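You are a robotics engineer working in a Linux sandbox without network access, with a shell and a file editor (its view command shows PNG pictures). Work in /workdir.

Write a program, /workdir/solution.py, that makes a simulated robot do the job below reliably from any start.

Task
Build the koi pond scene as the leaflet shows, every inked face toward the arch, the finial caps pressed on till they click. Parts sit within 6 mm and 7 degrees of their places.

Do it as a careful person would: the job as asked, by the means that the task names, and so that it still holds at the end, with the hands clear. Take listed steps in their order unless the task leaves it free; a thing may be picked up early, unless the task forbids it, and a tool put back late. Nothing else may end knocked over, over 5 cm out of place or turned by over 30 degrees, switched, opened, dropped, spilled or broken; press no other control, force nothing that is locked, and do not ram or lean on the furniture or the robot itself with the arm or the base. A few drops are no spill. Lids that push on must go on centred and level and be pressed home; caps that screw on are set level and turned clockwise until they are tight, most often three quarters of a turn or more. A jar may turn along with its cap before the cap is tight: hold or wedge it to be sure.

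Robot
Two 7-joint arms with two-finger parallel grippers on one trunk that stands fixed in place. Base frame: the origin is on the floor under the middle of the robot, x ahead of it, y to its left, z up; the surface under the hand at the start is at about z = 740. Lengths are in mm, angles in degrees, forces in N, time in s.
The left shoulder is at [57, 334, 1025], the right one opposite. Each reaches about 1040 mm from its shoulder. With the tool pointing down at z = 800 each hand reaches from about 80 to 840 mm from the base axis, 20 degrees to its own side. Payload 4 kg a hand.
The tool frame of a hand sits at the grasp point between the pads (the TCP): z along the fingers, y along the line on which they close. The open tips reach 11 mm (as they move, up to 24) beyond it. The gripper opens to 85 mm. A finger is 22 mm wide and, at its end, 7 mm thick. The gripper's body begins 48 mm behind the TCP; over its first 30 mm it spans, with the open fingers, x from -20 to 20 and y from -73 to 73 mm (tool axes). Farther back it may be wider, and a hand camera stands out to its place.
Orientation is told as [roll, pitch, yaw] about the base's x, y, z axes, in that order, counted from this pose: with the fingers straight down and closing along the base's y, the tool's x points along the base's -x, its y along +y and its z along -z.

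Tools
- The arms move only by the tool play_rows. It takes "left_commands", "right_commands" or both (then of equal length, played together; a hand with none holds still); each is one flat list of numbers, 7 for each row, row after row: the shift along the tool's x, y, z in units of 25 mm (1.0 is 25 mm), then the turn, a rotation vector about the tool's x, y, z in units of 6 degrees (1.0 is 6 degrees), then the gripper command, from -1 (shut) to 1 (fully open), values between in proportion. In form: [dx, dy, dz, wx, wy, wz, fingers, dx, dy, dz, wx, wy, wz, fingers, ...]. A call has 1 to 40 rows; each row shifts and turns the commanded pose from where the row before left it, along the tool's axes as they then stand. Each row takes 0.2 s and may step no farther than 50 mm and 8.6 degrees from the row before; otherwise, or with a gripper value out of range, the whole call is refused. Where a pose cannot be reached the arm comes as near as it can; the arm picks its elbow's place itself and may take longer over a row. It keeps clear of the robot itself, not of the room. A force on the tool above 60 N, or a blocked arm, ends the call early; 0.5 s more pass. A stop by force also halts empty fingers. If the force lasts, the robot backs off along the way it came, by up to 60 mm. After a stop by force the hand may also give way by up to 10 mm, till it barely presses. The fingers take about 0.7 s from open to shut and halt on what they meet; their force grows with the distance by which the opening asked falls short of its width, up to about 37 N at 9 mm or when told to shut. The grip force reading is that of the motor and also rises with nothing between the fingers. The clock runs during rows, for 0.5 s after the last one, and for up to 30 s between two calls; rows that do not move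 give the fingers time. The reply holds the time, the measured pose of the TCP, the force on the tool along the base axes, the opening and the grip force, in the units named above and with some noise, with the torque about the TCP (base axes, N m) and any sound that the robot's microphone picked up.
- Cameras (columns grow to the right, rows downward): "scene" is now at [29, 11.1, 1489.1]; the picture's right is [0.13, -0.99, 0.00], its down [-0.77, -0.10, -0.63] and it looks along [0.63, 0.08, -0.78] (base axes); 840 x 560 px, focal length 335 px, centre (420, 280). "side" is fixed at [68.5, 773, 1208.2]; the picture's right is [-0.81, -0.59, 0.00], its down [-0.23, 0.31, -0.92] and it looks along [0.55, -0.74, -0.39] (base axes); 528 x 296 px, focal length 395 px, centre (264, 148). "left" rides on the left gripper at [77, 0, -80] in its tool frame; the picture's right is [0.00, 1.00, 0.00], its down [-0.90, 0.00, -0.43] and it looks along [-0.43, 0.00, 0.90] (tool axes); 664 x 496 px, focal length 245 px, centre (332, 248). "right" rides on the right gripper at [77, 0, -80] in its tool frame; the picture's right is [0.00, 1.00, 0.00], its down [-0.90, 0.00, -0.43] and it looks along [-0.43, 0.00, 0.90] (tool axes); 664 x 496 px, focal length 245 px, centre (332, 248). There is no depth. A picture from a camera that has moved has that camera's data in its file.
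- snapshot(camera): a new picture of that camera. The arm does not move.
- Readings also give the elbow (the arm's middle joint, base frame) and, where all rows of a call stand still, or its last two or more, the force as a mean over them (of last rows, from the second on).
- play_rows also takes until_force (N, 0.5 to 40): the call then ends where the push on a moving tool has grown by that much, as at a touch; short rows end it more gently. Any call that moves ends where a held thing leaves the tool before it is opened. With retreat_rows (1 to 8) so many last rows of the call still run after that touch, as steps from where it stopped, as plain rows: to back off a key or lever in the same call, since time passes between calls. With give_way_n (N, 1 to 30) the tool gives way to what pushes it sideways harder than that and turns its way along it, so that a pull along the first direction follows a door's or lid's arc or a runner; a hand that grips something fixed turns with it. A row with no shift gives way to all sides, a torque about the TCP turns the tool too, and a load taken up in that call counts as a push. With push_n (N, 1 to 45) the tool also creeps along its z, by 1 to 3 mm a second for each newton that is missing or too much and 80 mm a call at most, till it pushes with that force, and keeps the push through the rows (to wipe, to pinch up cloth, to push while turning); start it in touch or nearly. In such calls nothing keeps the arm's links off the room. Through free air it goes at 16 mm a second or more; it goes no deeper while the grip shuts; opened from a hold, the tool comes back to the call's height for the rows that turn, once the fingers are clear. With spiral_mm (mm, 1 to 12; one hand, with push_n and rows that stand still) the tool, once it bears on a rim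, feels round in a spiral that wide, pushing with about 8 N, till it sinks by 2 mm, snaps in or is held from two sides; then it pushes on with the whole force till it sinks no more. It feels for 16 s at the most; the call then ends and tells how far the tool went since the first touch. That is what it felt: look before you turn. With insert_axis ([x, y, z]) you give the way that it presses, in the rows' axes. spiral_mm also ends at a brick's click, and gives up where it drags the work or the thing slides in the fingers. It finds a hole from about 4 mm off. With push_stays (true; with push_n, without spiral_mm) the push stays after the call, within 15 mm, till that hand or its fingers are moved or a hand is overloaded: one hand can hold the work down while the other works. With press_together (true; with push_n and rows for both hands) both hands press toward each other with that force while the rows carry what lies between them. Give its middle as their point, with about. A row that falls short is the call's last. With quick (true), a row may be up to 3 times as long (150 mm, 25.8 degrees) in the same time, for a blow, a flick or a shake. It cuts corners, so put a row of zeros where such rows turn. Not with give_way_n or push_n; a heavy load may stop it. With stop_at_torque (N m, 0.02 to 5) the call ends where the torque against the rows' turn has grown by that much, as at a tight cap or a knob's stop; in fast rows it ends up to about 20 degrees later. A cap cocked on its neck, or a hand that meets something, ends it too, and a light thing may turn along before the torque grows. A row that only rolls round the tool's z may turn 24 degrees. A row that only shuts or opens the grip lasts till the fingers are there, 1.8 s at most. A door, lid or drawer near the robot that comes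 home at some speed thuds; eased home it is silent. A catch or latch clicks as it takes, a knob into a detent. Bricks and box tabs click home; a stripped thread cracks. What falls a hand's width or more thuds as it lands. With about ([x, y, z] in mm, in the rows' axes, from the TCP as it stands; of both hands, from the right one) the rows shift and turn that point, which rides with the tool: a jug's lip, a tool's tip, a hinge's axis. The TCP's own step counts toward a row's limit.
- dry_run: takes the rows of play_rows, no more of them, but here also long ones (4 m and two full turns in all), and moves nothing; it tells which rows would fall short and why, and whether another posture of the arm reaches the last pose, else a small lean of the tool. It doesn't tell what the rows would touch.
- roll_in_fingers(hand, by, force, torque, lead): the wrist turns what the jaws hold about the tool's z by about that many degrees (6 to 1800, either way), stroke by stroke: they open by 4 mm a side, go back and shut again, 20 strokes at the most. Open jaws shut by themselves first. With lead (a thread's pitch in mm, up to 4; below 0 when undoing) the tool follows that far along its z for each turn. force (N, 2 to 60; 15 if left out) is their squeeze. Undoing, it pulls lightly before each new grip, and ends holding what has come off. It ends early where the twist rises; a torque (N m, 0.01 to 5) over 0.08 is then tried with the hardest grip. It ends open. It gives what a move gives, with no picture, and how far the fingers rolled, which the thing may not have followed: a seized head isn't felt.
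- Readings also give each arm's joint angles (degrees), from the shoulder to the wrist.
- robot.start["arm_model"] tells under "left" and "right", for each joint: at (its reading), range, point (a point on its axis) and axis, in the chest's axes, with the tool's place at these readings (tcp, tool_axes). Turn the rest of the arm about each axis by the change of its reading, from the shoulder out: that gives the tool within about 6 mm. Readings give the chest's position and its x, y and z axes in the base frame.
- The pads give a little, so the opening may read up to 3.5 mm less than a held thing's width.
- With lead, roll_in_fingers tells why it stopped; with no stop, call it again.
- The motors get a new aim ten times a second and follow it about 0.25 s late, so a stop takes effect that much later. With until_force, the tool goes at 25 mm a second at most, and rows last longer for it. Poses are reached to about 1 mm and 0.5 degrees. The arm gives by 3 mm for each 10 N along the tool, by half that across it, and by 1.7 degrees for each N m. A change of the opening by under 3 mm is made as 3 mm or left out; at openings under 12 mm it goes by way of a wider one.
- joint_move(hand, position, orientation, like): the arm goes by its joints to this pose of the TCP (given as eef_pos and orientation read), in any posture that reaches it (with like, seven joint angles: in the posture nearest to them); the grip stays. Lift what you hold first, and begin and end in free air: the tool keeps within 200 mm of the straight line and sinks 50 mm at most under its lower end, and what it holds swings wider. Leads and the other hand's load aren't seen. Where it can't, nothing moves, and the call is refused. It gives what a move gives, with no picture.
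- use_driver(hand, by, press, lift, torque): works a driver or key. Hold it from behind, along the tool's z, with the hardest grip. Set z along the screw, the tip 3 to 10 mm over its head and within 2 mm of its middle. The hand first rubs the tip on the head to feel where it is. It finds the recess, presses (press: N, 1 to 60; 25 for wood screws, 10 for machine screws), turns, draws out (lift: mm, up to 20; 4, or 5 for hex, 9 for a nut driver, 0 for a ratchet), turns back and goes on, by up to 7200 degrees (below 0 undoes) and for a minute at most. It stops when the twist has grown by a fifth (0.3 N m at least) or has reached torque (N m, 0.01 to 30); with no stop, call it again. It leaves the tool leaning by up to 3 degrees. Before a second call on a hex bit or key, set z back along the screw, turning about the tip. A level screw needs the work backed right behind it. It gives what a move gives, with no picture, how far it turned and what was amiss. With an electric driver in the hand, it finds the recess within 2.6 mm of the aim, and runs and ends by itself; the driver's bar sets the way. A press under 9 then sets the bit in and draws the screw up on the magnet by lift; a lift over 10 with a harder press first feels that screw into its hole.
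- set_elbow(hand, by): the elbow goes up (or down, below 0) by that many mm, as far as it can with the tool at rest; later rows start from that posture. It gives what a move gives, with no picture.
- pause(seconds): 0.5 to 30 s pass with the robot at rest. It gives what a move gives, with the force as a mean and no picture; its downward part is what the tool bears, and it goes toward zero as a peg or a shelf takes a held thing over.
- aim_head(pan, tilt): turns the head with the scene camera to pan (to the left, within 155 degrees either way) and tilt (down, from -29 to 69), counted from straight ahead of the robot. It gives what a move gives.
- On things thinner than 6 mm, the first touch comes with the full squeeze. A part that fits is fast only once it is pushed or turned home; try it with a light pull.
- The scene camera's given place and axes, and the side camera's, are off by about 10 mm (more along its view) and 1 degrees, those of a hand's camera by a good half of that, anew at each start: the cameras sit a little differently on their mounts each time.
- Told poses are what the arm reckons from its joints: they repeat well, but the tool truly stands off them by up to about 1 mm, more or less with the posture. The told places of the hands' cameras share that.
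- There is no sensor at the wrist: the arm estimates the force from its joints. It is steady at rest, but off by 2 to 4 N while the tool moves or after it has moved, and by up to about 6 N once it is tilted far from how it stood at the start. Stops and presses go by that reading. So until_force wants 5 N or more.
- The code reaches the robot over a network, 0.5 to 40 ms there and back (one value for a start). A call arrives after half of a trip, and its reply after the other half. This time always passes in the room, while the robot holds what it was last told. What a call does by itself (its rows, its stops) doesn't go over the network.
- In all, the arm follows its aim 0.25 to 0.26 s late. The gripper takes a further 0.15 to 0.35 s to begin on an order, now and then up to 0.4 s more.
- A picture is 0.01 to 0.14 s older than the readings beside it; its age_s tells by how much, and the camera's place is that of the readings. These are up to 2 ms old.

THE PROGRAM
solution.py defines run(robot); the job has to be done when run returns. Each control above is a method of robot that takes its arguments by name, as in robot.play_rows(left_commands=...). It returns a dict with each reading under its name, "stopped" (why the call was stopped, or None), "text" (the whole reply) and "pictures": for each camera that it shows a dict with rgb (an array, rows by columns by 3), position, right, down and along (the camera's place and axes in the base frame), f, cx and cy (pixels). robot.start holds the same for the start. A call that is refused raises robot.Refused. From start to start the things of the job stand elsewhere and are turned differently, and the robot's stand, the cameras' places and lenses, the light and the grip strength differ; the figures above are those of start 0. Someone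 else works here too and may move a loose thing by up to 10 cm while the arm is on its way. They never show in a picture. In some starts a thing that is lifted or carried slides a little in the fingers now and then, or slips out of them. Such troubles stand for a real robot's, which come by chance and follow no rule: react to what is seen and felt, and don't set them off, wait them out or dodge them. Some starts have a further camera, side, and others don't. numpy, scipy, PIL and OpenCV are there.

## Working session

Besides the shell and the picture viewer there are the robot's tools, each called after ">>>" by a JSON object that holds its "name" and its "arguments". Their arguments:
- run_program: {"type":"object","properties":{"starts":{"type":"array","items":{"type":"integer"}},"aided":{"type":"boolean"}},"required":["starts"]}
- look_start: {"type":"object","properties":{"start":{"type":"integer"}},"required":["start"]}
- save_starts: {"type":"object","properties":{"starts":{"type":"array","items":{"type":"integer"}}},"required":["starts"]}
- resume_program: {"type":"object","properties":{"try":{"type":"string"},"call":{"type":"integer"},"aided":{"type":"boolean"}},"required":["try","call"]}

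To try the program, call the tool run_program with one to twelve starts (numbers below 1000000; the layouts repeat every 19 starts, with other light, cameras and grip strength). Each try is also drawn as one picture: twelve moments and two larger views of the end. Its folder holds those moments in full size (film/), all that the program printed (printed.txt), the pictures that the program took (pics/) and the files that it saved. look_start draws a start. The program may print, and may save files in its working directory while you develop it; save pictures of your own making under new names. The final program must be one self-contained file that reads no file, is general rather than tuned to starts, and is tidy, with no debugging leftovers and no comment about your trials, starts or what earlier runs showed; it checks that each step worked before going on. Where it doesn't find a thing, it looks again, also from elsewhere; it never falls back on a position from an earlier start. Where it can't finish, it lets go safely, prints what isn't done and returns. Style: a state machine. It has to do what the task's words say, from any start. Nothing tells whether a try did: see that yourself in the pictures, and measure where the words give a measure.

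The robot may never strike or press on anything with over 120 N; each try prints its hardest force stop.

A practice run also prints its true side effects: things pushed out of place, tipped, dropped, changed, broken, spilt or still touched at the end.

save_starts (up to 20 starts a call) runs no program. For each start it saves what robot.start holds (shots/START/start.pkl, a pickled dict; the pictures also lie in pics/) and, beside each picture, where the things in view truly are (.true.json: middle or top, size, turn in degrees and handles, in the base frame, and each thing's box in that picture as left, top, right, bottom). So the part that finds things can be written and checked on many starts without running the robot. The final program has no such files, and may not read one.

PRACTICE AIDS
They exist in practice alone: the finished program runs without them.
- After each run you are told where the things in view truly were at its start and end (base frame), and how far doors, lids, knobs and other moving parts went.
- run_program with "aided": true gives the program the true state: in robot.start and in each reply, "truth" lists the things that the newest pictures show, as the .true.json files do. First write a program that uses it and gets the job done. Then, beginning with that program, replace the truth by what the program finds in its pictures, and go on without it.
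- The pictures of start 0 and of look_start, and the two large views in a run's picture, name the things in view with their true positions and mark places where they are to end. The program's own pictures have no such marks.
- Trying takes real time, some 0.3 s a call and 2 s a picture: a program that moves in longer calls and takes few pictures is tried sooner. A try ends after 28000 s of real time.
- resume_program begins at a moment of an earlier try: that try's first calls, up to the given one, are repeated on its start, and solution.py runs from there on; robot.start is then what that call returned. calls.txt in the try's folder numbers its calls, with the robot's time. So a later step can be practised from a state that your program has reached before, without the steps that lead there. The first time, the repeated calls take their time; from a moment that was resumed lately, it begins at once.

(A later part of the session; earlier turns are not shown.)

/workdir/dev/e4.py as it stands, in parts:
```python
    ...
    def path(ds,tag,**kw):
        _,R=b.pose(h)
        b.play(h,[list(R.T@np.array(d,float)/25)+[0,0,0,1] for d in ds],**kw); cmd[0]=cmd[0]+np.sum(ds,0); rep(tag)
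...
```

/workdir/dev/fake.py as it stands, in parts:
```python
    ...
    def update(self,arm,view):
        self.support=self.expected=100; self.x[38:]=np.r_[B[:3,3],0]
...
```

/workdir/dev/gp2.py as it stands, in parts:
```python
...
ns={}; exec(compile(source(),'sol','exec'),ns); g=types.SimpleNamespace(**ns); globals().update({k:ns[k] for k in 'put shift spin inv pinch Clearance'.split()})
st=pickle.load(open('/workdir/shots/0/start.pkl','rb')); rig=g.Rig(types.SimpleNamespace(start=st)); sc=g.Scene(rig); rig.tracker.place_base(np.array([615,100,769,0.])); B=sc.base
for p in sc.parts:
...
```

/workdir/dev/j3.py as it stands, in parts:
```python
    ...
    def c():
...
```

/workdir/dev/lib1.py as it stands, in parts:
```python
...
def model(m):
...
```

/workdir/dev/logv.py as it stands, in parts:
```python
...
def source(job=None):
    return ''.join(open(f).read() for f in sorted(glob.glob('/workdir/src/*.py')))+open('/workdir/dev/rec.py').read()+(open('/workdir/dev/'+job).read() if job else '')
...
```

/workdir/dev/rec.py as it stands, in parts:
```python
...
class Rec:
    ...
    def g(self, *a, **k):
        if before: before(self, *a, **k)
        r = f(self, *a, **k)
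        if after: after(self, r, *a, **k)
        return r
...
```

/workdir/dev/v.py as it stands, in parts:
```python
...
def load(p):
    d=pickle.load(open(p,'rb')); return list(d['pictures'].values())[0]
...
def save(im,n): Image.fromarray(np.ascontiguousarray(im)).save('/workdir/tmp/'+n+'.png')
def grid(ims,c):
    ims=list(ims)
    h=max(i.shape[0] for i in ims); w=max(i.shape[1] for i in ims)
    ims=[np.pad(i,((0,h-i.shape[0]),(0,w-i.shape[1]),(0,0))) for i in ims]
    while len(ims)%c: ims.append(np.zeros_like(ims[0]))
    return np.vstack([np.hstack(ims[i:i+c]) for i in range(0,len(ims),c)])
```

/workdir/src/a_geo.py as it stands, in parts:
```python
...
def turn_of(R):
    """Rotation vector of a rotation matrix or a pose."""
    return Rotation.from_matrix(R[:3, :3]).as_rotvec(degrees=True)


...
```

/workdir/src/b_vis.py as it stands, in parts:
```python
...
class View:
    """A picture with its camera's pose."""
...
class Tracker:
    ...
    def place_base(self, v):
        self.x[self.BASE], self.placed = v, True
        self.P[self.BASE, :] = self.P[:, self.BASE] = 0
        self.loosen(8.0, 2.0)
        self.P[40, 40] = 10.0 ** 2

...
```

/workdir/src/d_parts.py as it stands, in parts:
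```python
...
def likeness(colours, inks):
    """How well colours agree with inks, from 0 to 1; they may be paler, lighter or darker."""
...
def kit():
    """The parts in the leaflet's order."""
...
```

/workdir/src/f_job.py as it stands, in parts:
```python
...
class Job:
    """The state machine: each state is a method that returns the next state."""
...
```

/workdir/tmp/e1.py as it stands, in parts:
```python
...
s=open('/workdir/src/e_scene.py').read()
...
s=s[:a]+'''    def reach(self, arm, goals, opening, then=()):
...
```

>>> {"name": "run_program", "arguments": {"starts": [4,2]}}

```text
start 4: the program ran to its end; ended at 763 s after 676 calls; force stops 0; side effects: none; picture: runs/017_start4/film.png
truly, at the start (base frame, mm): sky panel middle [600.0, 255.0, 822.0], turned -90.0 degrees; reed cutout middle [600.0, -174.0, 813.0], turned -90.0 degrees; reed cutout middle [600.0, -334.0, 813.0], turned -90.0 degrees; wave panel middle [540.0, 255.0, 794.0], turned -90.0 degrees; koi cutout middle [525.0, -335.0, 801.0], turned -90.0 degrees; koi cutout middle [525.0, -165.0, 801.0], turned -90.0 degrees; wave panel middle [480.0, 255.0, 786.0], turned -90.0 degrees; koi cutout middle [525.0, -250.0, 792.0], turned -90.0 degrees; koi cutout middle [450.0, -335.0, 792.0], turned -90.0 degrees; wave panel middle [420.0, 255.0, 778.0], turned -90.0 degrees; lily cutout middle [450.0, -170.0, 782.0], turned -90.0 degrees; lily cutout middle [450.0, -250.0, 782.0], turned -90.0 degrees; pebble panel middle [360.0, 255.0, 771.0], turned -90.0 degrees; arch post middle [600.0, -228.0, 829.0], turned -90.0 degrees; arch post middle [600.0, -282.0, 829.0], turned -90.0 degrees; arch beam middle [368.0, 0.0, 757.0], turned -90.0 degrees
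truly, at the end (base frame, mm): sky panel middle [591.0, 0.0, 825.0], turned -90.0 degrees; reed cutout middle [574.0, -59.0, 816.0], turned -90.0 degrees; reed cutout middle [505.0, -16.0, 770.0], turned -91.0 degrees; wave panel middle [587.0, 180.0, 769.0], turned -91.0 degrees; koi cutout middle [536.0, 33.0, 804.0], turned -90.0 degrees; koi cutout middle [587.0, -137.0, 761.0], turned -98.0 degrees; wave panel middle [523.0, 12.0, 799.0], turned -68.0 degrees; koi cutout middle [465.0, -144.0, 779.0], turned 126.0 degrees; koi cutout middle [496.0, -50.0, 795.0], turned -90.0 degrees; wave panel middle [431.0, 76.0, 770.0], turned -91.0 degrees; lily cutout middle [458.0, -28.0, 787.0], turned -90.0 degrees; lily cutout middle [473.0, -167.0, 767.0], turned -25.0 degrees; pebble panel middle [393.0, 211.0, 771.0], turned -91.0 degrees; arch post middle [440.0, -100.0, 861.0], turned -90.0 degrees; arch post middle [442.0, -123.0, 776.0], turned -90.0 degrees; arch beam middle [368.0, 0.0, 757.0], turned -90.0 degrees
the right lily is not seen in the fingers
Not done: left reed, blue wave, white koi, teal wave, yellow koi, green wave, left lily, pebbles, left post, right post, beam, left cap, right cap

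start 2: the program ran to its end; ended at 770 s after 707 calls; force stops 0; side effects: none; picture: runs/017_start2/film.png
truly, at the start (base frame, mm): sky panel middle [700.0, 255.0, 822.0], turned -90.0 degrees; reed cutout middle [700.0, -174.0, 813.0], turned -90.0 degrees; reed cutout middle [700.0, -334.0, 813.0], turned -90.0 degrees; wave panel middle [640.0, 255.0, 794.0], turned -90.0 degrees; koi cutout middle [625.0, -335.0, 801.0], turned -90.0 degrees; koi cutout middle [625.0, -165.0, 801.0], turned -90.0 degrees; wave panel middle [580.0, 255.0, 786.0], turned -90.0 degrees; koi cutout middle [625.0, -249.0, 792.0], turned -90.0 degrees; koi cutout middle [550.0, -335.0, 792.0], turned -90.0 degrees; wave panel middle [520.0, 255.0, 778.0], turned -90.0 degrees; lily cutout middle [550.0, -170.0, 782.0], turned -90.0 degrees; lily cutout middle [550.0, -250.0, 782.0], turned -90.0 degrees; pebble panel middle [460.0, 255.0, 771.0], turned -90.0 degrees; arch post middle [700.0, -228.0, 829.0], turned -90.0 degrees; arch post middle [700.0, -282.0, 829.0], turned -90.0 degrees; arch beam middle [468.0, 0.0, 757.0], turned -90.0 degrees
truly, at the end (base frame, mm): sky panel middle [719.0, 138.0, 767.0], turned -90.0 degrees; reed cutout middle [757.0, -173.0, 784.0], turned -91.0 degrees; reed cutout middle [700.0, -334.0, 813.0], turned -90.0 degrees; wave panel middle [654.0, 1.0, 797.0], turned -90.0 degrees; koi cutout middle [641.0, -54.0, 789.0], turned -52.0 degrees; koi cutout middle [634.0, -31.0, 804.0], turned -90.0 degrees; wave panel middle [617.0, 110.0, 770.0], turned -90.0 degrees; koi cutout middle [573.0, 7.0, 770.0], turned -22.0 degrees; koi cutout middle [556.0, -284.0, 767.0], turned 82.0 degrees; wave panel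 middle [601.0, 1.0, 773.0], turned -85.0 degrees; lily cutout middle [587.0, -97.0, 773.0], turned -91.0 degrees; lily cutout middle [550.0, -249.0, 782.0], turned -90.0 degrees; pebble panel middle [538.0, 1.0, 774.0], turned -90.0 degrees; arch post middle [495.0, -135.0, 756.0], turned -89.0 degrees; arch post middle [538.0, 99.0, 832.0], turned -90.0 degrees; arch beam middle [468.0, 0.0, 757.0], turned -90.0 degrees
there is no way to hold the left reed
there is no way to hold the left reed
there is no way to hold the left reed
there is no way to hold the left reed
NATURAL the left lily slipped out
Not done: left reed, right reed, sky, orange koi, teal wave, yellow koi, red koi, green wave, left lily, right lily, right post, beam, left cap, right cap
```

```bash
cd /workdir; for r in 017_start4 017_start2; do echo $r; grep "gauge slide\|RECOVER\|heard\|CARRY\|stopped" runs/$r/notes.txt | cut -c1-130 | sed 's/: the force on.*//' ; done
```

```text
017_start4
  86  109.4     play_rows right {} None ['heard: thud'] F [-0.3, -1.1, 0.7] op 16.8 z 975.5 q [ -9  52 -66  72  30  63  43]
 116  141.8 CARRY right reed [  26.59 -114.19   19.08    0.15   -0.13   -0.15] real 215
 127  155.2   gauge slide [-0.   -1.    0.44 -0.23  0.    0.  ] at [-0.57 -0.78 28.54 -0.08 -0.02  0.26]
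 131  159.7   gauge slide [-0.   -0.71 -2.18 -0.34 -0.   -0.  ] at [ 0.06  0.57 -1.28 -0.19 -0.12 -0.24]
 147  178.9 CARRY sky [  8.96 254.71  16.98  -0.02  -0.14  -0.09] real 292
 161  198.6   gauge slide [ -0.    -0.22 -11.19  -0.14  -0.     0.  ] at [ 0.04 -0.1  15.92 -0.17 -0.13 -0.24]
 167  204.6   gauge slide [  0.    -0.27 -11.4   -0.36   0.    -0.  ] at [ 0.52  0.08  0.58 -0.29  0.34  0.3 ]
 219  270.3 CARRY orange koi [  -8.73 -363.89   19.18    0.52   -0.14    0.11] real 466
 229  281.2   gauge slide [-0.   -1.9  -0.67 -0.39 -0.    0.  ] at [-0.86 -0.57 28.88 -0.17 -0.04  0.19]
 234  286.4   gauge slide [-0.   -2.04 -0.42 -0.44  0.    0.  ] at [ 0.49  0.25  1.42 -0.21 -0.04  0.19]
 286  350.3 CARRY teal wave [-36.09 255.26  17.16   0.11  -0.04   0.02] real 619
 296  359.6   gauge slide [ 0.    0.66  0.3   0.15  0.   -0.  ] at [ 1.01  1.16 26.43  0.2  -0.03  0.09]
 298  362.2     play_rows left {'until_force': 6} stopped in row 4 (left hand)
 303  365.4   gauge slide [ 0.    0.97  0.28  0.01  0.   -0.  ] at [-0.82 -0.4  27.33 -0.13 -0.09  0.06]
 309  370.7     play_rows left {'until_force': 6} stopped in row 4 (left hand)
 314  373.9   gauge slide [ 0.    0.9   0.24  0.05  0.   -0.  ] at [ 1.17  0.19 25.48  0.2  -0.03  0.06]
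 316  376.2     play_rows left {'until_force': 6} stopped in row 4 (left hand)
 321  379.4   gauge slide [ 0.    1.01  0.47  0.02  0.   -0.  ] at [-1.56 -0.76 27.26 -0.12 -0.08  0.04]
 327  384.7     play_rows left {'until_force': 6} stopped in row 4 (left hand)
 332  387.9   gauge slide [ 0.    1.    0.55  0.07  0.   -0.  ] at [-0.61  1.76 26.18 -0.17  0.15  0.02]
 394  456.8 CARRY red koi [ -46.35 -286.37   19.52   -0.17   -0.08   -0.18] real 846
 406  470.6   gauge slide [-0.    0.45 -0.61  0.31  0.    0.  ] at [-1.22 -0.11 27.64  0.46 -0.23  0.24]
 410  475.1   gauge slide [ 0.    0.78 -0.6   0.21 -0.   -0.  ] at [-0.36  0.24  1.85 -0.14  0.27 -0.22]
 494  571.3 CARRY right lily [  -8.57 -143.88   19.1     0.28   -0.01   -0.34] real 1088
 504  581.3   gauge slide [-0.   -0.16 -0.48 -0.07  0.    0.  ] at [ 0.8  -0.06 27.68  0.17 -0.26 -0.35]
 508  585.9 RECOVER right lily the right lily is not seen in the fingers [-0.41 -0.05  3.08 -0.23  0.14  0.19] real 1138
 508  585.9 CARRY right lily [-0.41 -0.05  3.08 -0.23  0.14  0.19] real 1138
 515  591.1   gauge slide [ 0.   -0.31 -0.35 -0.14  0.    0.  ] at [ 0.29 -0.15 27.31 -0.4  -0.26  0.16]
 517  594.9     play_rows right {'until_force': 6} stopped in row 9 (right hand)
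 519  595.9   gauge slide [ 0.   -0.62 -0.44 -0.71 -0.    0.  ] at [-0.5  -0.25  2.92 -0.47  0.24  0.1 ]
 606  697.6 CARRY right post [ 161.57 -128.86   20.03    0.16   -0.19   -0.51] real 1340
 616  707.2   gauge slide [ 0.07 -0.18 -0.74 -0.19 -0.   -0.  ] at [ 0.55 -0.2  27.97 -0.03 -0.13  0.07]
 622  712.4     play_rows right {'until_force': 6} stopped in row 3 (right hand)
 627  715.4   gauge slide [ 0.15 -1.48  2.37 -0.75  0.   -0.  ] at [ 1.58 -0.14 30.    0.01 -1.12  0.08]
 633  720.8     play_rows right {'until_force': 6} stopped in row 4 (right hand)
 638  724.0   gauge slide [ 0.21 -2.6   5.62 -1.46 -0.    0.  ] at [ 2.15  0.61 29.73 -0.39 -0.82  0.2 ]
 640  726.4     play_rows right {'until_force': 6} stopped in row 3 (right hand)
 645  729.4   gauge slide [ 0.31 -2.31 10.4  -1.53 -0.   -0.  ] at [-1.57  0.73 32.01  0.03  0.18  0.19]
 648  732.8     play_rows right {'until_force': 6} stopped in row 4 (right hand)
 653  735.6   gauge slide [ 0.36 -2.37 12.52 -1.43 -0.   -0.  ] at [ 1.6   1.53 29.02  0.03 -0.32 -0.15]
017_start2
  76   79.9 RECOVER left reed there is no way to hold the left reed  real 116
  80   83.0 RECOVER left reed there is no way to hold the left reed  real 121
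  82   84.2 RECOVER left reed there is no way to hold the left reed  real 123
  84   85.4 RECOVER left reed there is no way to hold the left reed  real 126
 193  210.3 CARRY blue wave [-13.21 254.57  19.52   0.04   0.11  -0.02] real 331
 203  220.2   gauge slide [-0.    1.1  -0.49  0.16 -0.   -0.  ] at [ 1.28  0.79 27.99  0.17  0.09  0.12]
 209  226.2   gauge slide [ 0.    0.89 -0.59  0.11 -0.    0.  ] at [ 0.46  0.5   0.8  -0.37  0.04  0.  ]
 229  254.4     play_rows right {} None ['heard: thud'] F [0.7, -0.9, 2.2] op 16.7 z 979.3 q [ -7  48 -44  61  13  72  64]
 258  287.7 CARRY white koi [  -8.34 -132.08   19.44    0.13    0.09   -0.23] real 476
 269  299.0   gauge slide [ 0.   -0.93  0.04 -0.42 -0.    0.  ] at [ 1.09 -0.06 28.05 -0.26 -0.01 -0.22]
 277  306.2   gauge slide [-0.   -0.74  0.09 -0.16  0.    0.  ] at [ 0.25  0.63  1.5  -0.   -0.01 -0.22]
 327  370.6 CARRY yellow koi [  29.72 -299.63   18.86   -0.      0.08   -0.02] real 640
 339  384.2   gauge slide [ 0.   -0.11  0.11  0.13 -0.   -0.  ] at [ 2.2  -0.06 27.89  0.2  -0.19 -0.16]
 341  386.7     play_rows right {'until_force': 6} stopped in row 4 (right hand)
 346  390.0   gauge slide [ 0.   -0.47  0.36 -0.14 -0.   -0.  ] at [-0.58 -0.51 27.78 -0.07  0.3  -0.19]
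 352  395.4     play_rows right {'until_force': 6} stopped in row 4 (right hand)
 357  398.6   gauge slide [ 0.   -0.43  0.21 -0.09 -0.   -0.  ] at [ 1.76 -1.55 26.91  0.08 -0.29  0.  ]
 362  403.5     play_rows right {'until_force': 6} stopped in row 4 (right hand)
 367  406.7   gauge slide [ 0.   -0.31  0.39  0.05 -0.   -0.  ] at [-1.23 -0.2  27.3   0.23  0.19 -0.01]
 370  409.9     play_rows right {'until_force': 6} stopped in row 4 (right hand)
 375  413.2   gauge slide [ 0.   -0.63  0.41 -0.21 -0.   -0.  ] at [-0.39  1.32 27.59 -0.54  0.2   0.02]
 410  451.4     play_rows right {} stopped in row 6 (right hand): the held thing left the tool; the commanded pose is now the [] F
 441  485.8 CARRY green wave [-57.22 254.32  18.86  -0.21   0.1    0.06] real 898
 453  498.4   gauge slide [ 0.    0.78  1.14  0.98 -0.    0.  ] at [ 0.14  0.59 28.94  0.74  0.12  0.  ]
 456  501.7     play_rows left {'until_force': 6} stopped in row 4 (left hand)
 461  505.0   gauge slide [ 0.    0.92  0.35  0.45 -0.    0.  ] at [-0.75 -0.32 26.69 -0.3   0.01  0.12]
 464  508.4     play_rows left {'until_force': 6} stopped in row 4 (left hand)
 469  511.6   gauge slide [ 0.    0.76  0.38  0.42 -0.    0.  ] at [ 1.05 -0.11 27.45 -0.04  0.01  0.09]
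 471  514.4     play_rows left {'until_force': 6} stopped in row 5 (left hand)
 476  517.6   gauge slide [ 0.    0.87  0.28  0.52 -0.    0.  ] at [-1.78  0.23 27.38  0.06  0.01  0.08]
 478  520.3     play_rows left {'until_force': 6} stopped in row 5 (left hand)
 483  523.5   gauge slide [-0.    0.83  0.28  0.48 -0.    0.  ] at [ 0.74  1.55 27.2   0.03 -0.1  -0.38]
 514  557.4 CARRY left lily [  -8.37 -275.08   18.43    0.6     0.17   -0.07] real 1068
 516  559.3     play_rows right {} stopped in row 4 (right hand): the held thing left the tool; the commanded pose is now the [] F
 518  560.1     play_rows right {} stopped in row 1 (right hand): the held thing left the tool; the commanded pose is now the [] F
 578  624.9 CARRY pebbles [-79.12 254.98  19.05   0.13  -0.65   0.14] real 1176
 590  637.5   gauge slide [ 0.   -0.06  0.01 -0.11 -0.    0.  ] at [-0.49  0.14 28.15 -0.13 -0.1  -0.05]
 592  641.4     play_rows left {'until_force': 6} stopped in row 6 (left hand)
 597  644.6   gauge slide [ 0.   -0.32  0.55 -0.32 -0.    0.  ] at [-0.04 -0.18 27.94 -0.55 -0.19 -0.29]
 602  649.4     play_rows left {'until_force': 6} stopped in row 4 (left hand)
 607  652.6   gauge slide [-0.   -0.48  1.04 -1.39  0.   -0.  ] at [ 1.54  0.56 27.51 -0.72  0.35  0.05]
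 615  660.2   gauge slide [-0.   -0.58  0.07 -1.69  0.   -0.  ] at [ 0.05  0.03 -0.68 -0.52 -0.56  0.04]
 631  680.0 CARRY left post [ 161.42 -382.25   19.4    -0.2    -0.12   -0.29] real 1291
 646  700.4   gauge slide [0.01 1.04 0.08 0.19 0.   0.  ] at [ 1.46  1.47 27.24  0.27 -0.09 -0.28]
 648  703.5     play_rows right {'until_force': 6} stopped in row 5 (right hand)
 653  706.9   gauge slide [ 0.24  1.06 -0.13  0.12  0.    0.  ] at [ 0.06 -0.14 27.09 -0.1   0.    0.24]
 655  709.9     play_rows right {'until_force': 6} stopped in row 6 (right hand)
 660  713.3   gauge slide [ 0.42  0.88 -0.29  0.07  0.    0.  ] at [ 1.78 -0.22 27.13 -0.16  0.01 -0.26]
```

```bash
cd /workdir/dev; ls ../runs/017*/drop*; python - <<'EOF'
from logv import *; from v import *
import types
ns={}; exec(compile(source(),'sol','exec'),ns); g=types.SimpleNamespace(**ns)
order=[p.name for p in g.kit()]
for run in ('017_start4','017_start2'):
    ims=[]
    for n in order:
        f='/workdir/runs/%s/drop_%s.pkl'%(run,n.replace(' ','_'))
        if not os.path.exists(f): continue
        d=pickle.load(open(f,'rb')); im=d['views'][0]['rgb'][::-1,::-1][130:470,130:534]; im=(255*(im/255)**.75).astype(np.uint8).copy()
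        cv2.putText(im,n,(4,18),0,.6,(255,0,255),2); ims.append(im); print(run,n,len(d['views']),(d['fell']-d['base'][:3,3]).round())
    save(grid(ims,4),run)
EOF
```

```text
../runs/017_start2/drop_green_wave.pkl
../runs/017_start2/drop_left_lily.pkl
../runs/017_start2/drop_orange_koi.pkl
../runs/017_start2/drop_red_koi.pkl
../runs/017_start2/drop_right_lily.pkl
../runs/017_start2/drop_right_post.pkl
../runs/017_start2/drop_right_reed.pkl
../runs/017_start2/drop_sky.pkl
../runs/017_start2/drop_teal_wave.pkl
../runs/017_start2/drop_yellow_koi.pkl
../runs/017_start4/drop_blue_wave.pkl
../runs/017_start4/drop_green_wave.pkl
../runs/017_start4/drop_left_lily.pkl
../runs/017_start4/drop_left_post.pkl
../runs/017_start4/drop_left_reed.pkl
../runs/017_start4/drop_pebbles.pkl
../runs/017_start4/drop_right_post.pkl
../runs/017_start4/drop_teal_wave.pkl
../runs/017_start4/drop_white_koi.pkl
../runs/017_start4/drop_yellow_koi.pkl
017_start4 left reed 4 [ 58.   1. 173.]
017_start4 blue wave 4 [ 29. 149.  78.]
017_start4 white koi 4 [ 16. -95.  69.]
017_start4 teal wave 4 [-0.  2. 46.]
017_start4 yellow koi 4 [  -3. -104.   75.]
017_start4 green wave 4 [-48.  49.  46.]
017_start4 left lily 4 [ -61. -180.  110.]
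017_start4 pebbles 4 [-136.  192.   54.]
017_start4 left post 4 [ -76. -208.  134.]
017_start4 right post 4 [-75. -97.  92.]
017_start2 right reed 4 [  86. -173.  182.]
017_start2 sky 4 [ 81. 131.  91.]
017_start2 orange koi 4 [ 16. -99. 158.]
017_start2 teal wave 4 [-11.  86.  67.]
017_start2 yellow koi 4 [-19.  52.  53.]
017_start2 red koi 4 [ -18. -177.   60.]
017_start2 green wave 4 [-37.   1.  39.]
017_start2 left lily 4 [ -65. -249.   93.]
017_start2 right lily 4 [-58. -68.  51.]
017_start2 right post 4 [ -46. -123.   99.]
```

View /workdir/tmp/017_start4.png

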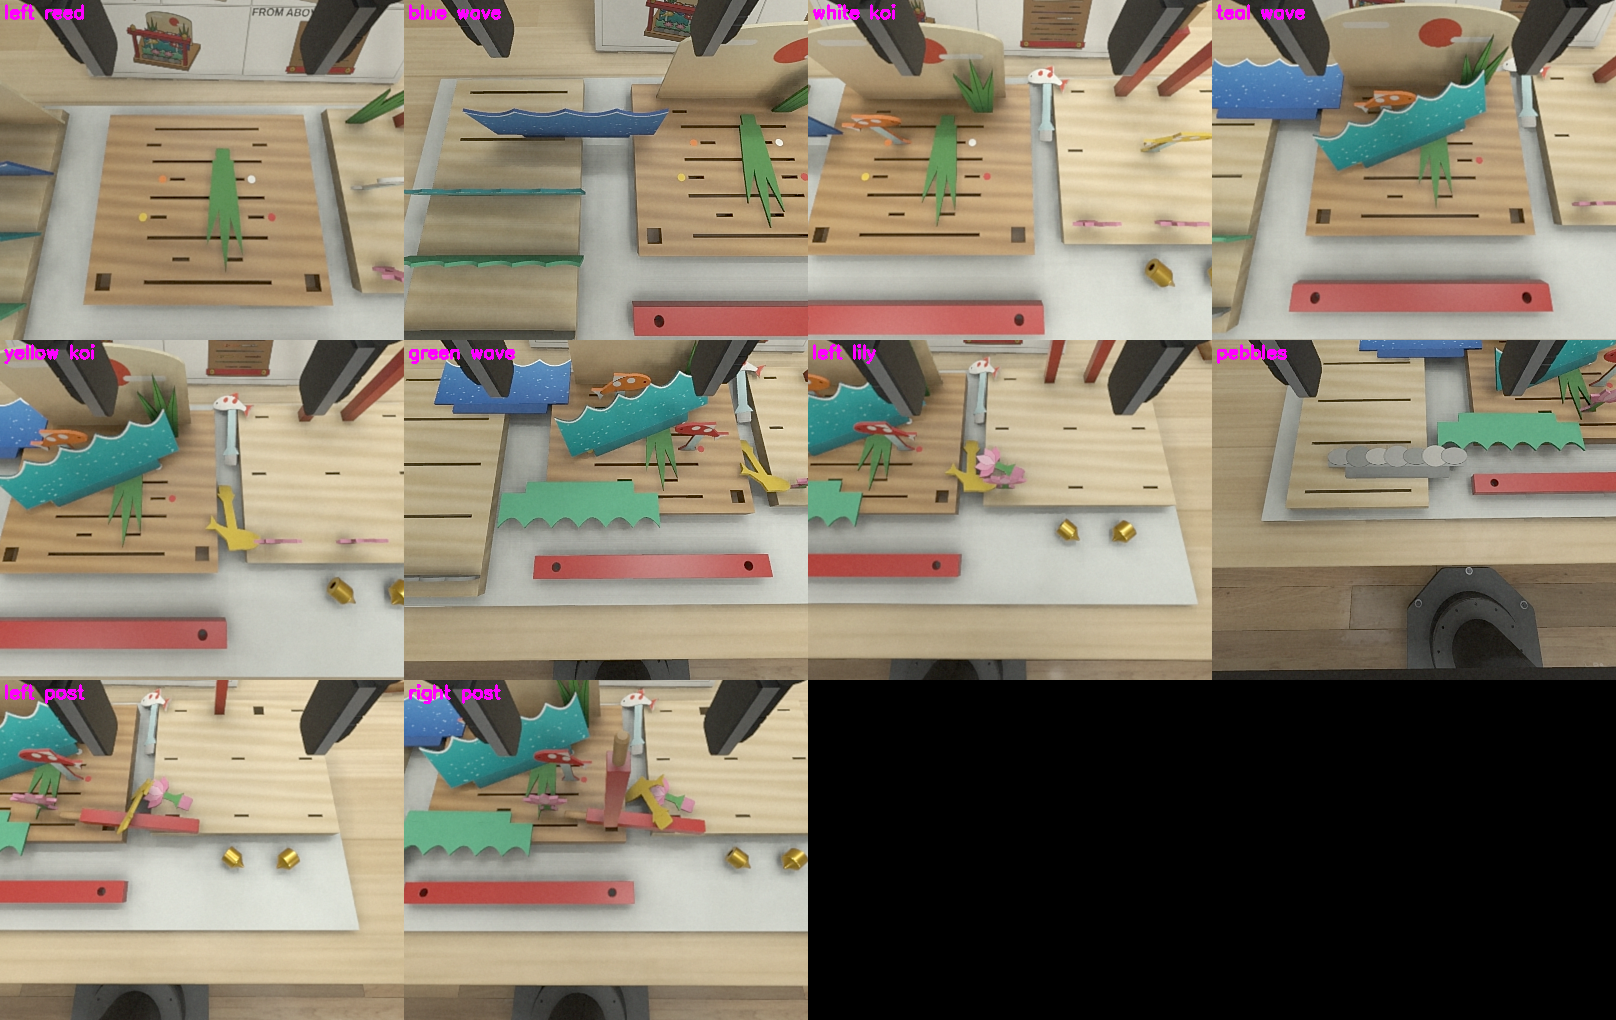

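View /workdir/tmp/017_start2.png

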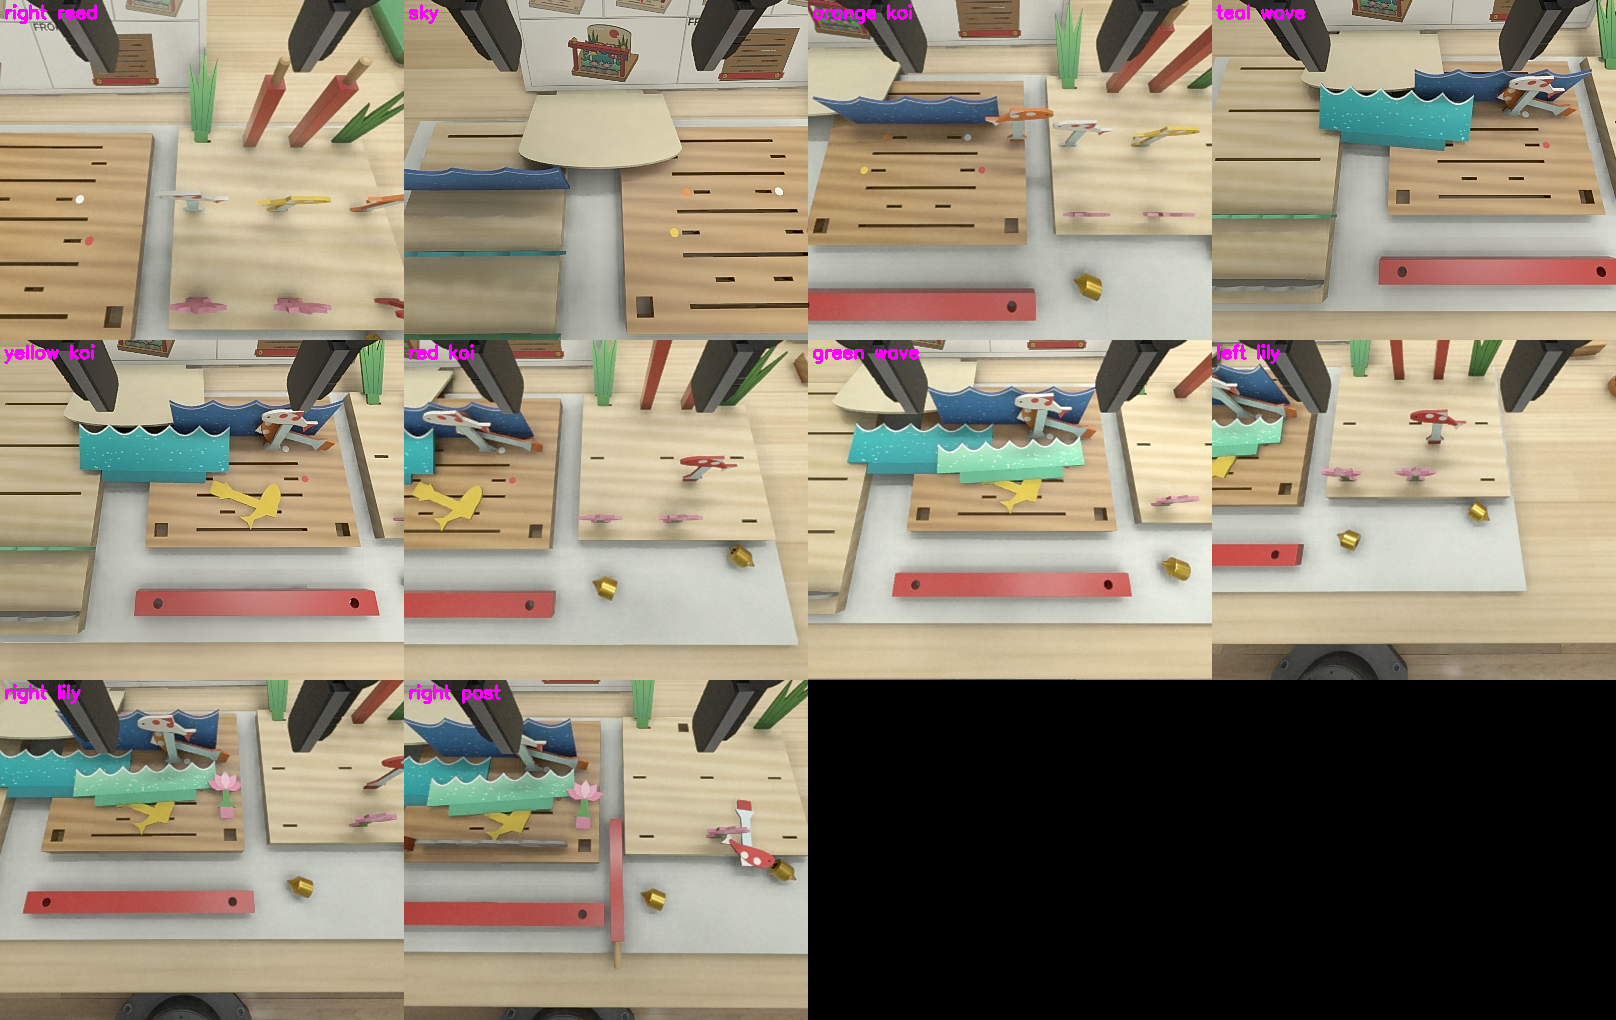

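```bash
cd /workdir/dev; cat > dd.py <<'EOF'
from logv import *; from v import *
import types, time
ns={}; exec(compile(source(),'sol','exec'),ns); g=types.SimpleNamespace(**ns); globals().update({k:v for k,v in ns.items() if k[0]!='_' and k not in ('run','main','setup','source','note')})
ORDER=[p.name for p in kit()]
FILES=sorted(glob.glob('/workdir/runs/*/drop_*.pkl'),key=lambda f:(f.split('/')[3],ORDER.index(f.split('drop_')[1][:-4].replace('_',' ').rstrip('0123456789'))))
ST=pickle.load(open('/workdir/shots/0/start.pkl','rb'))
def case(k):
    d=pickle.load(open(FILES[k],'rb')); job=Job(types.SimpleNamespace(start=ST,c=0,t=0,n=0)); B=d['base']; job.tracker.place_base(np.r_[B[:3,3],turn_of(B)[2]])
    ns['_J'][0]=job; ns['_LOG'][0]=io.StringIO()
    for p,(a,b) in zip(job.scene.parts,d['parts']): p.seen,p.seated=a,b
    job.scene.racks=d['racks']; views=[]
    for w in d['views']:
        v=View.__new__(View); vars(v).update(w); views.append(v)
    job.part=job.scene.parts[ORDER.index(d['part'])]; job.part.fell=d['fell']
    return job,job.part,views
EOF
cat > t12.py <<'EOF'
from dd import *
ims=[]
for k in range(len(FILES)):
    job,p,views=case(k)
    if not any(w in p.name for w in ('white','sky','pebb','yellow','orange','lily')): continue
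    v=views[0]; c=v.rgb*np.float32(100/v.white); L=likeness(c,p.model.ink)
    im=np.repeat((L*255).astype(np.uint8)[::-1,::-1][130:470,130:534,None],3,2).copy(); cv2.putText(im,'%d %s'%(k,p.name),(4,18),0,.6,(255,0,255),2); ims.append(im)
    if 'sky' in p.name or 'white' in p.name or 'pebb' in p.name:
        cc=c[::-1,::-1][130:470,130:534]
        for n,(x,y) in {'sky':dict(sky=(195,130),rack=(80,200),rack2=(70,290),table=(40,85),base=(300,250),mat=(190,280),leaf=(250,60)),'white koi':dict(white=(236,74),stalk=(238,115),rack=(300,180),table=(380,70),sky=(60,70),gap=(240,200),mat=(150,280)),'pebbles':dict(p1=(130,118),p2=(165,116),p3=(200,135),mat=(260,170),shade=(235,95))}[p.name].items():
            a=cc[y-1:y+2,x-1:x+2].mean((0,1)); print(p.name,n,a.round(),(a/a.sum()).round(3))
save(grid(ims,4),'a')
EOF
python t12.py
```

```text
sky sky [110. 103.  88.] [0.37 0.34 0.29]
sky rack [44. 39. 32.] [0.38 0.34 0.28]
sky rack2 [75. 68. 55.] [0.38 0.34 0.28]
sky table [93. 82. 66.] [0.39 0.34 0.27]
sky base [104.  84.  63.] [0.41 0.34 0.25]
sky mat [90. 90. 90.] [0.33 0.33 0.33]
sky leaf [104. 101.  98.] [0.34 0.33 0.32]
white koi white [154. 147. 146.] [0.34 0.33 0.33]
white koi stalk [108. 124. 128.] [0.3  0.34 0.35]
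white koi rack [139. 123. 102.] [0.38 0.34 0.28]
white koi table [73. 30. 23.] [0.58 0.24 0.18]
white koi sky [96. 79. 60.] [0.41 0.34 0.25]
white koi gap [102. 102. 102.] [0.33 0.33 0.33]
white koi mat [105. 104. 102.] [0.34 0.33 0.33]
pebbles p1 [77. 76. 76.] [0.34 0.33 0.33]
pebbles p2 [96. 93. 93.] [0.34 0.33 0.33]
pebbles p3 [65. 65. 66.] [0.33 0.33 0.34]
pebbles mat [116. 116. 117.] [0.33 0.33 0.33]
pebbles shade [48. 96. 74.] [0.22 0.44 0.34]
```

View /workdir/tmp/a.png

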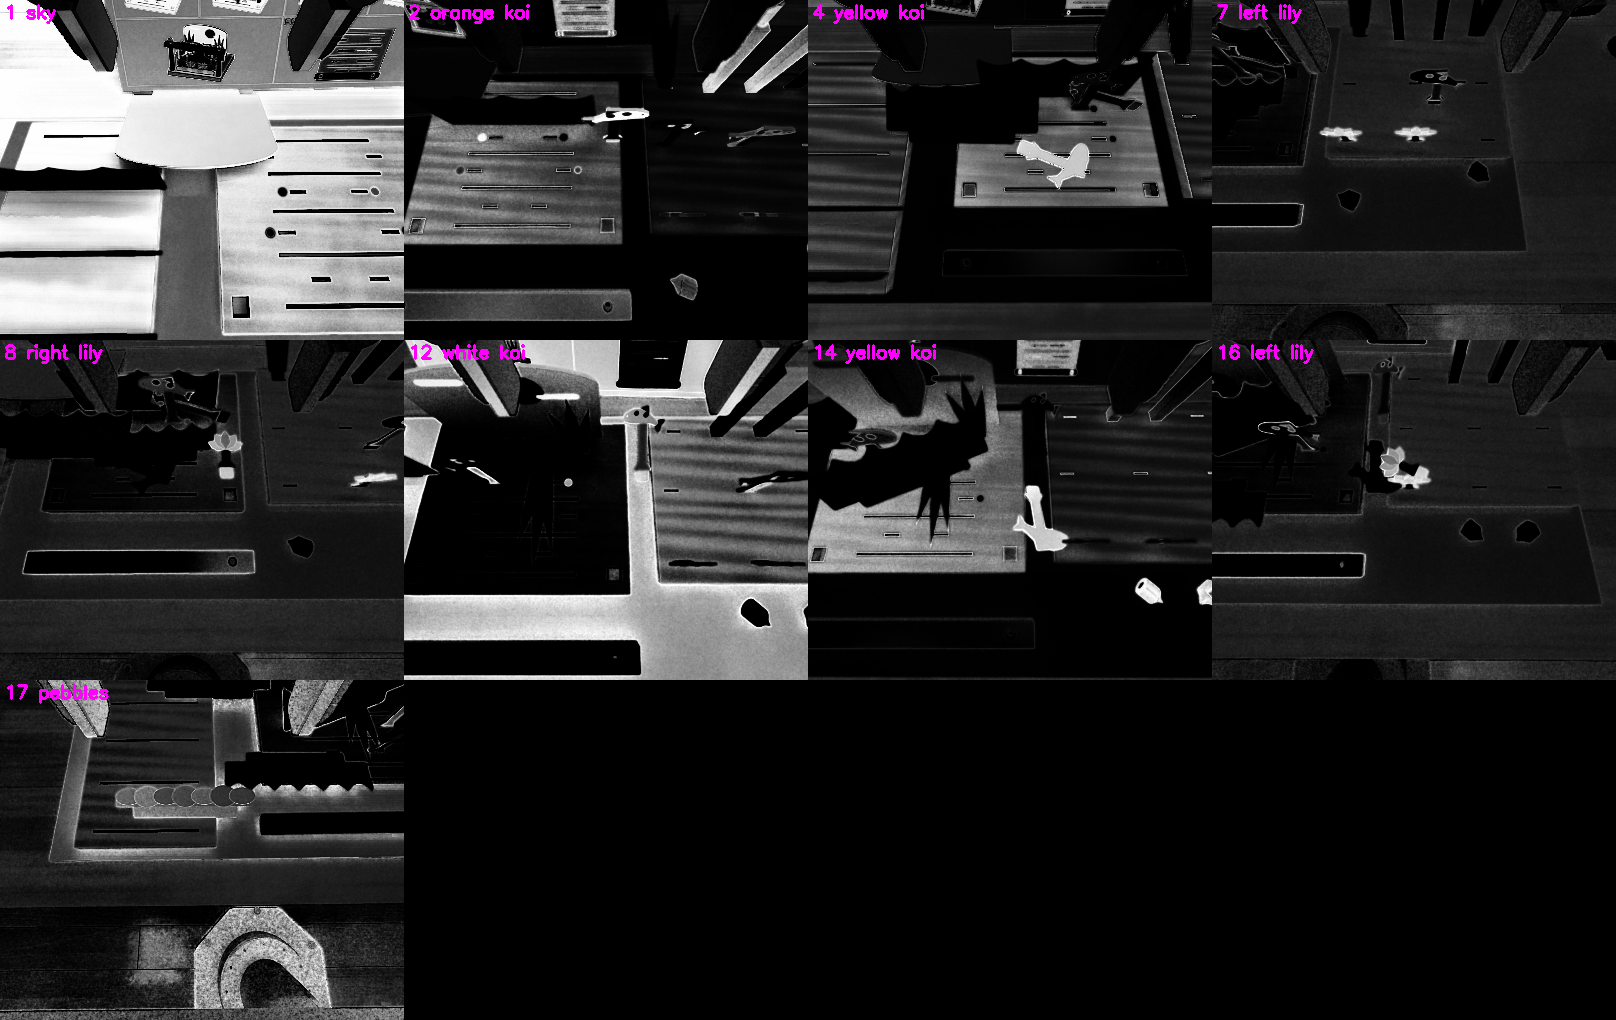

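```bash
cd /workdir; ls; ls src dev runs; wc -l src/*.py
```

```text
dev
pics
runs
shots
solution.py
src
start0
tmp
dev:
cal1.py
cal2.py
cal3.py
cal4.py
cal5.py
dd.py
e1.py
e2.py
e3.py
e4.py
e5.py
e6.py
e7.py
ed.py
fake.py
g.py
gp.py
gp2.py
j1.py
j2.py
j3.py
lib0.py
lib1.py
logv.py
mk.py
ov.py
rec.py
rows.py
rr.py
t1.py
t10.py
t11.py
t12.py
t2.py
t3.py
t4.py
t5.py
t6.py
t7.py
t8.py
t9.py
v.py

runs:
002_start0
003_start0
004_start0
005_start0
005_start19
006_start0
007_start0
008_start0
008_start12
008_start17
008_start9
009_start0
010_start0
011_start0
012_start0
013_start0
014_start0
015_start0
015_start12
015_start17
015_start9
016_start0
016_start1
017_start2
017_start4

src:
a_geo.py
b_vis.py
c_arm.py
d_parts.py
e_scene.py
f_job.py
  100 src/a_geo.py
  248 src/b_vis.py
  194 src/c_arm.py
  333 src/d_parts.py
  221 src/e_scene.py
  388 src/f_job.py
 1484 total
```

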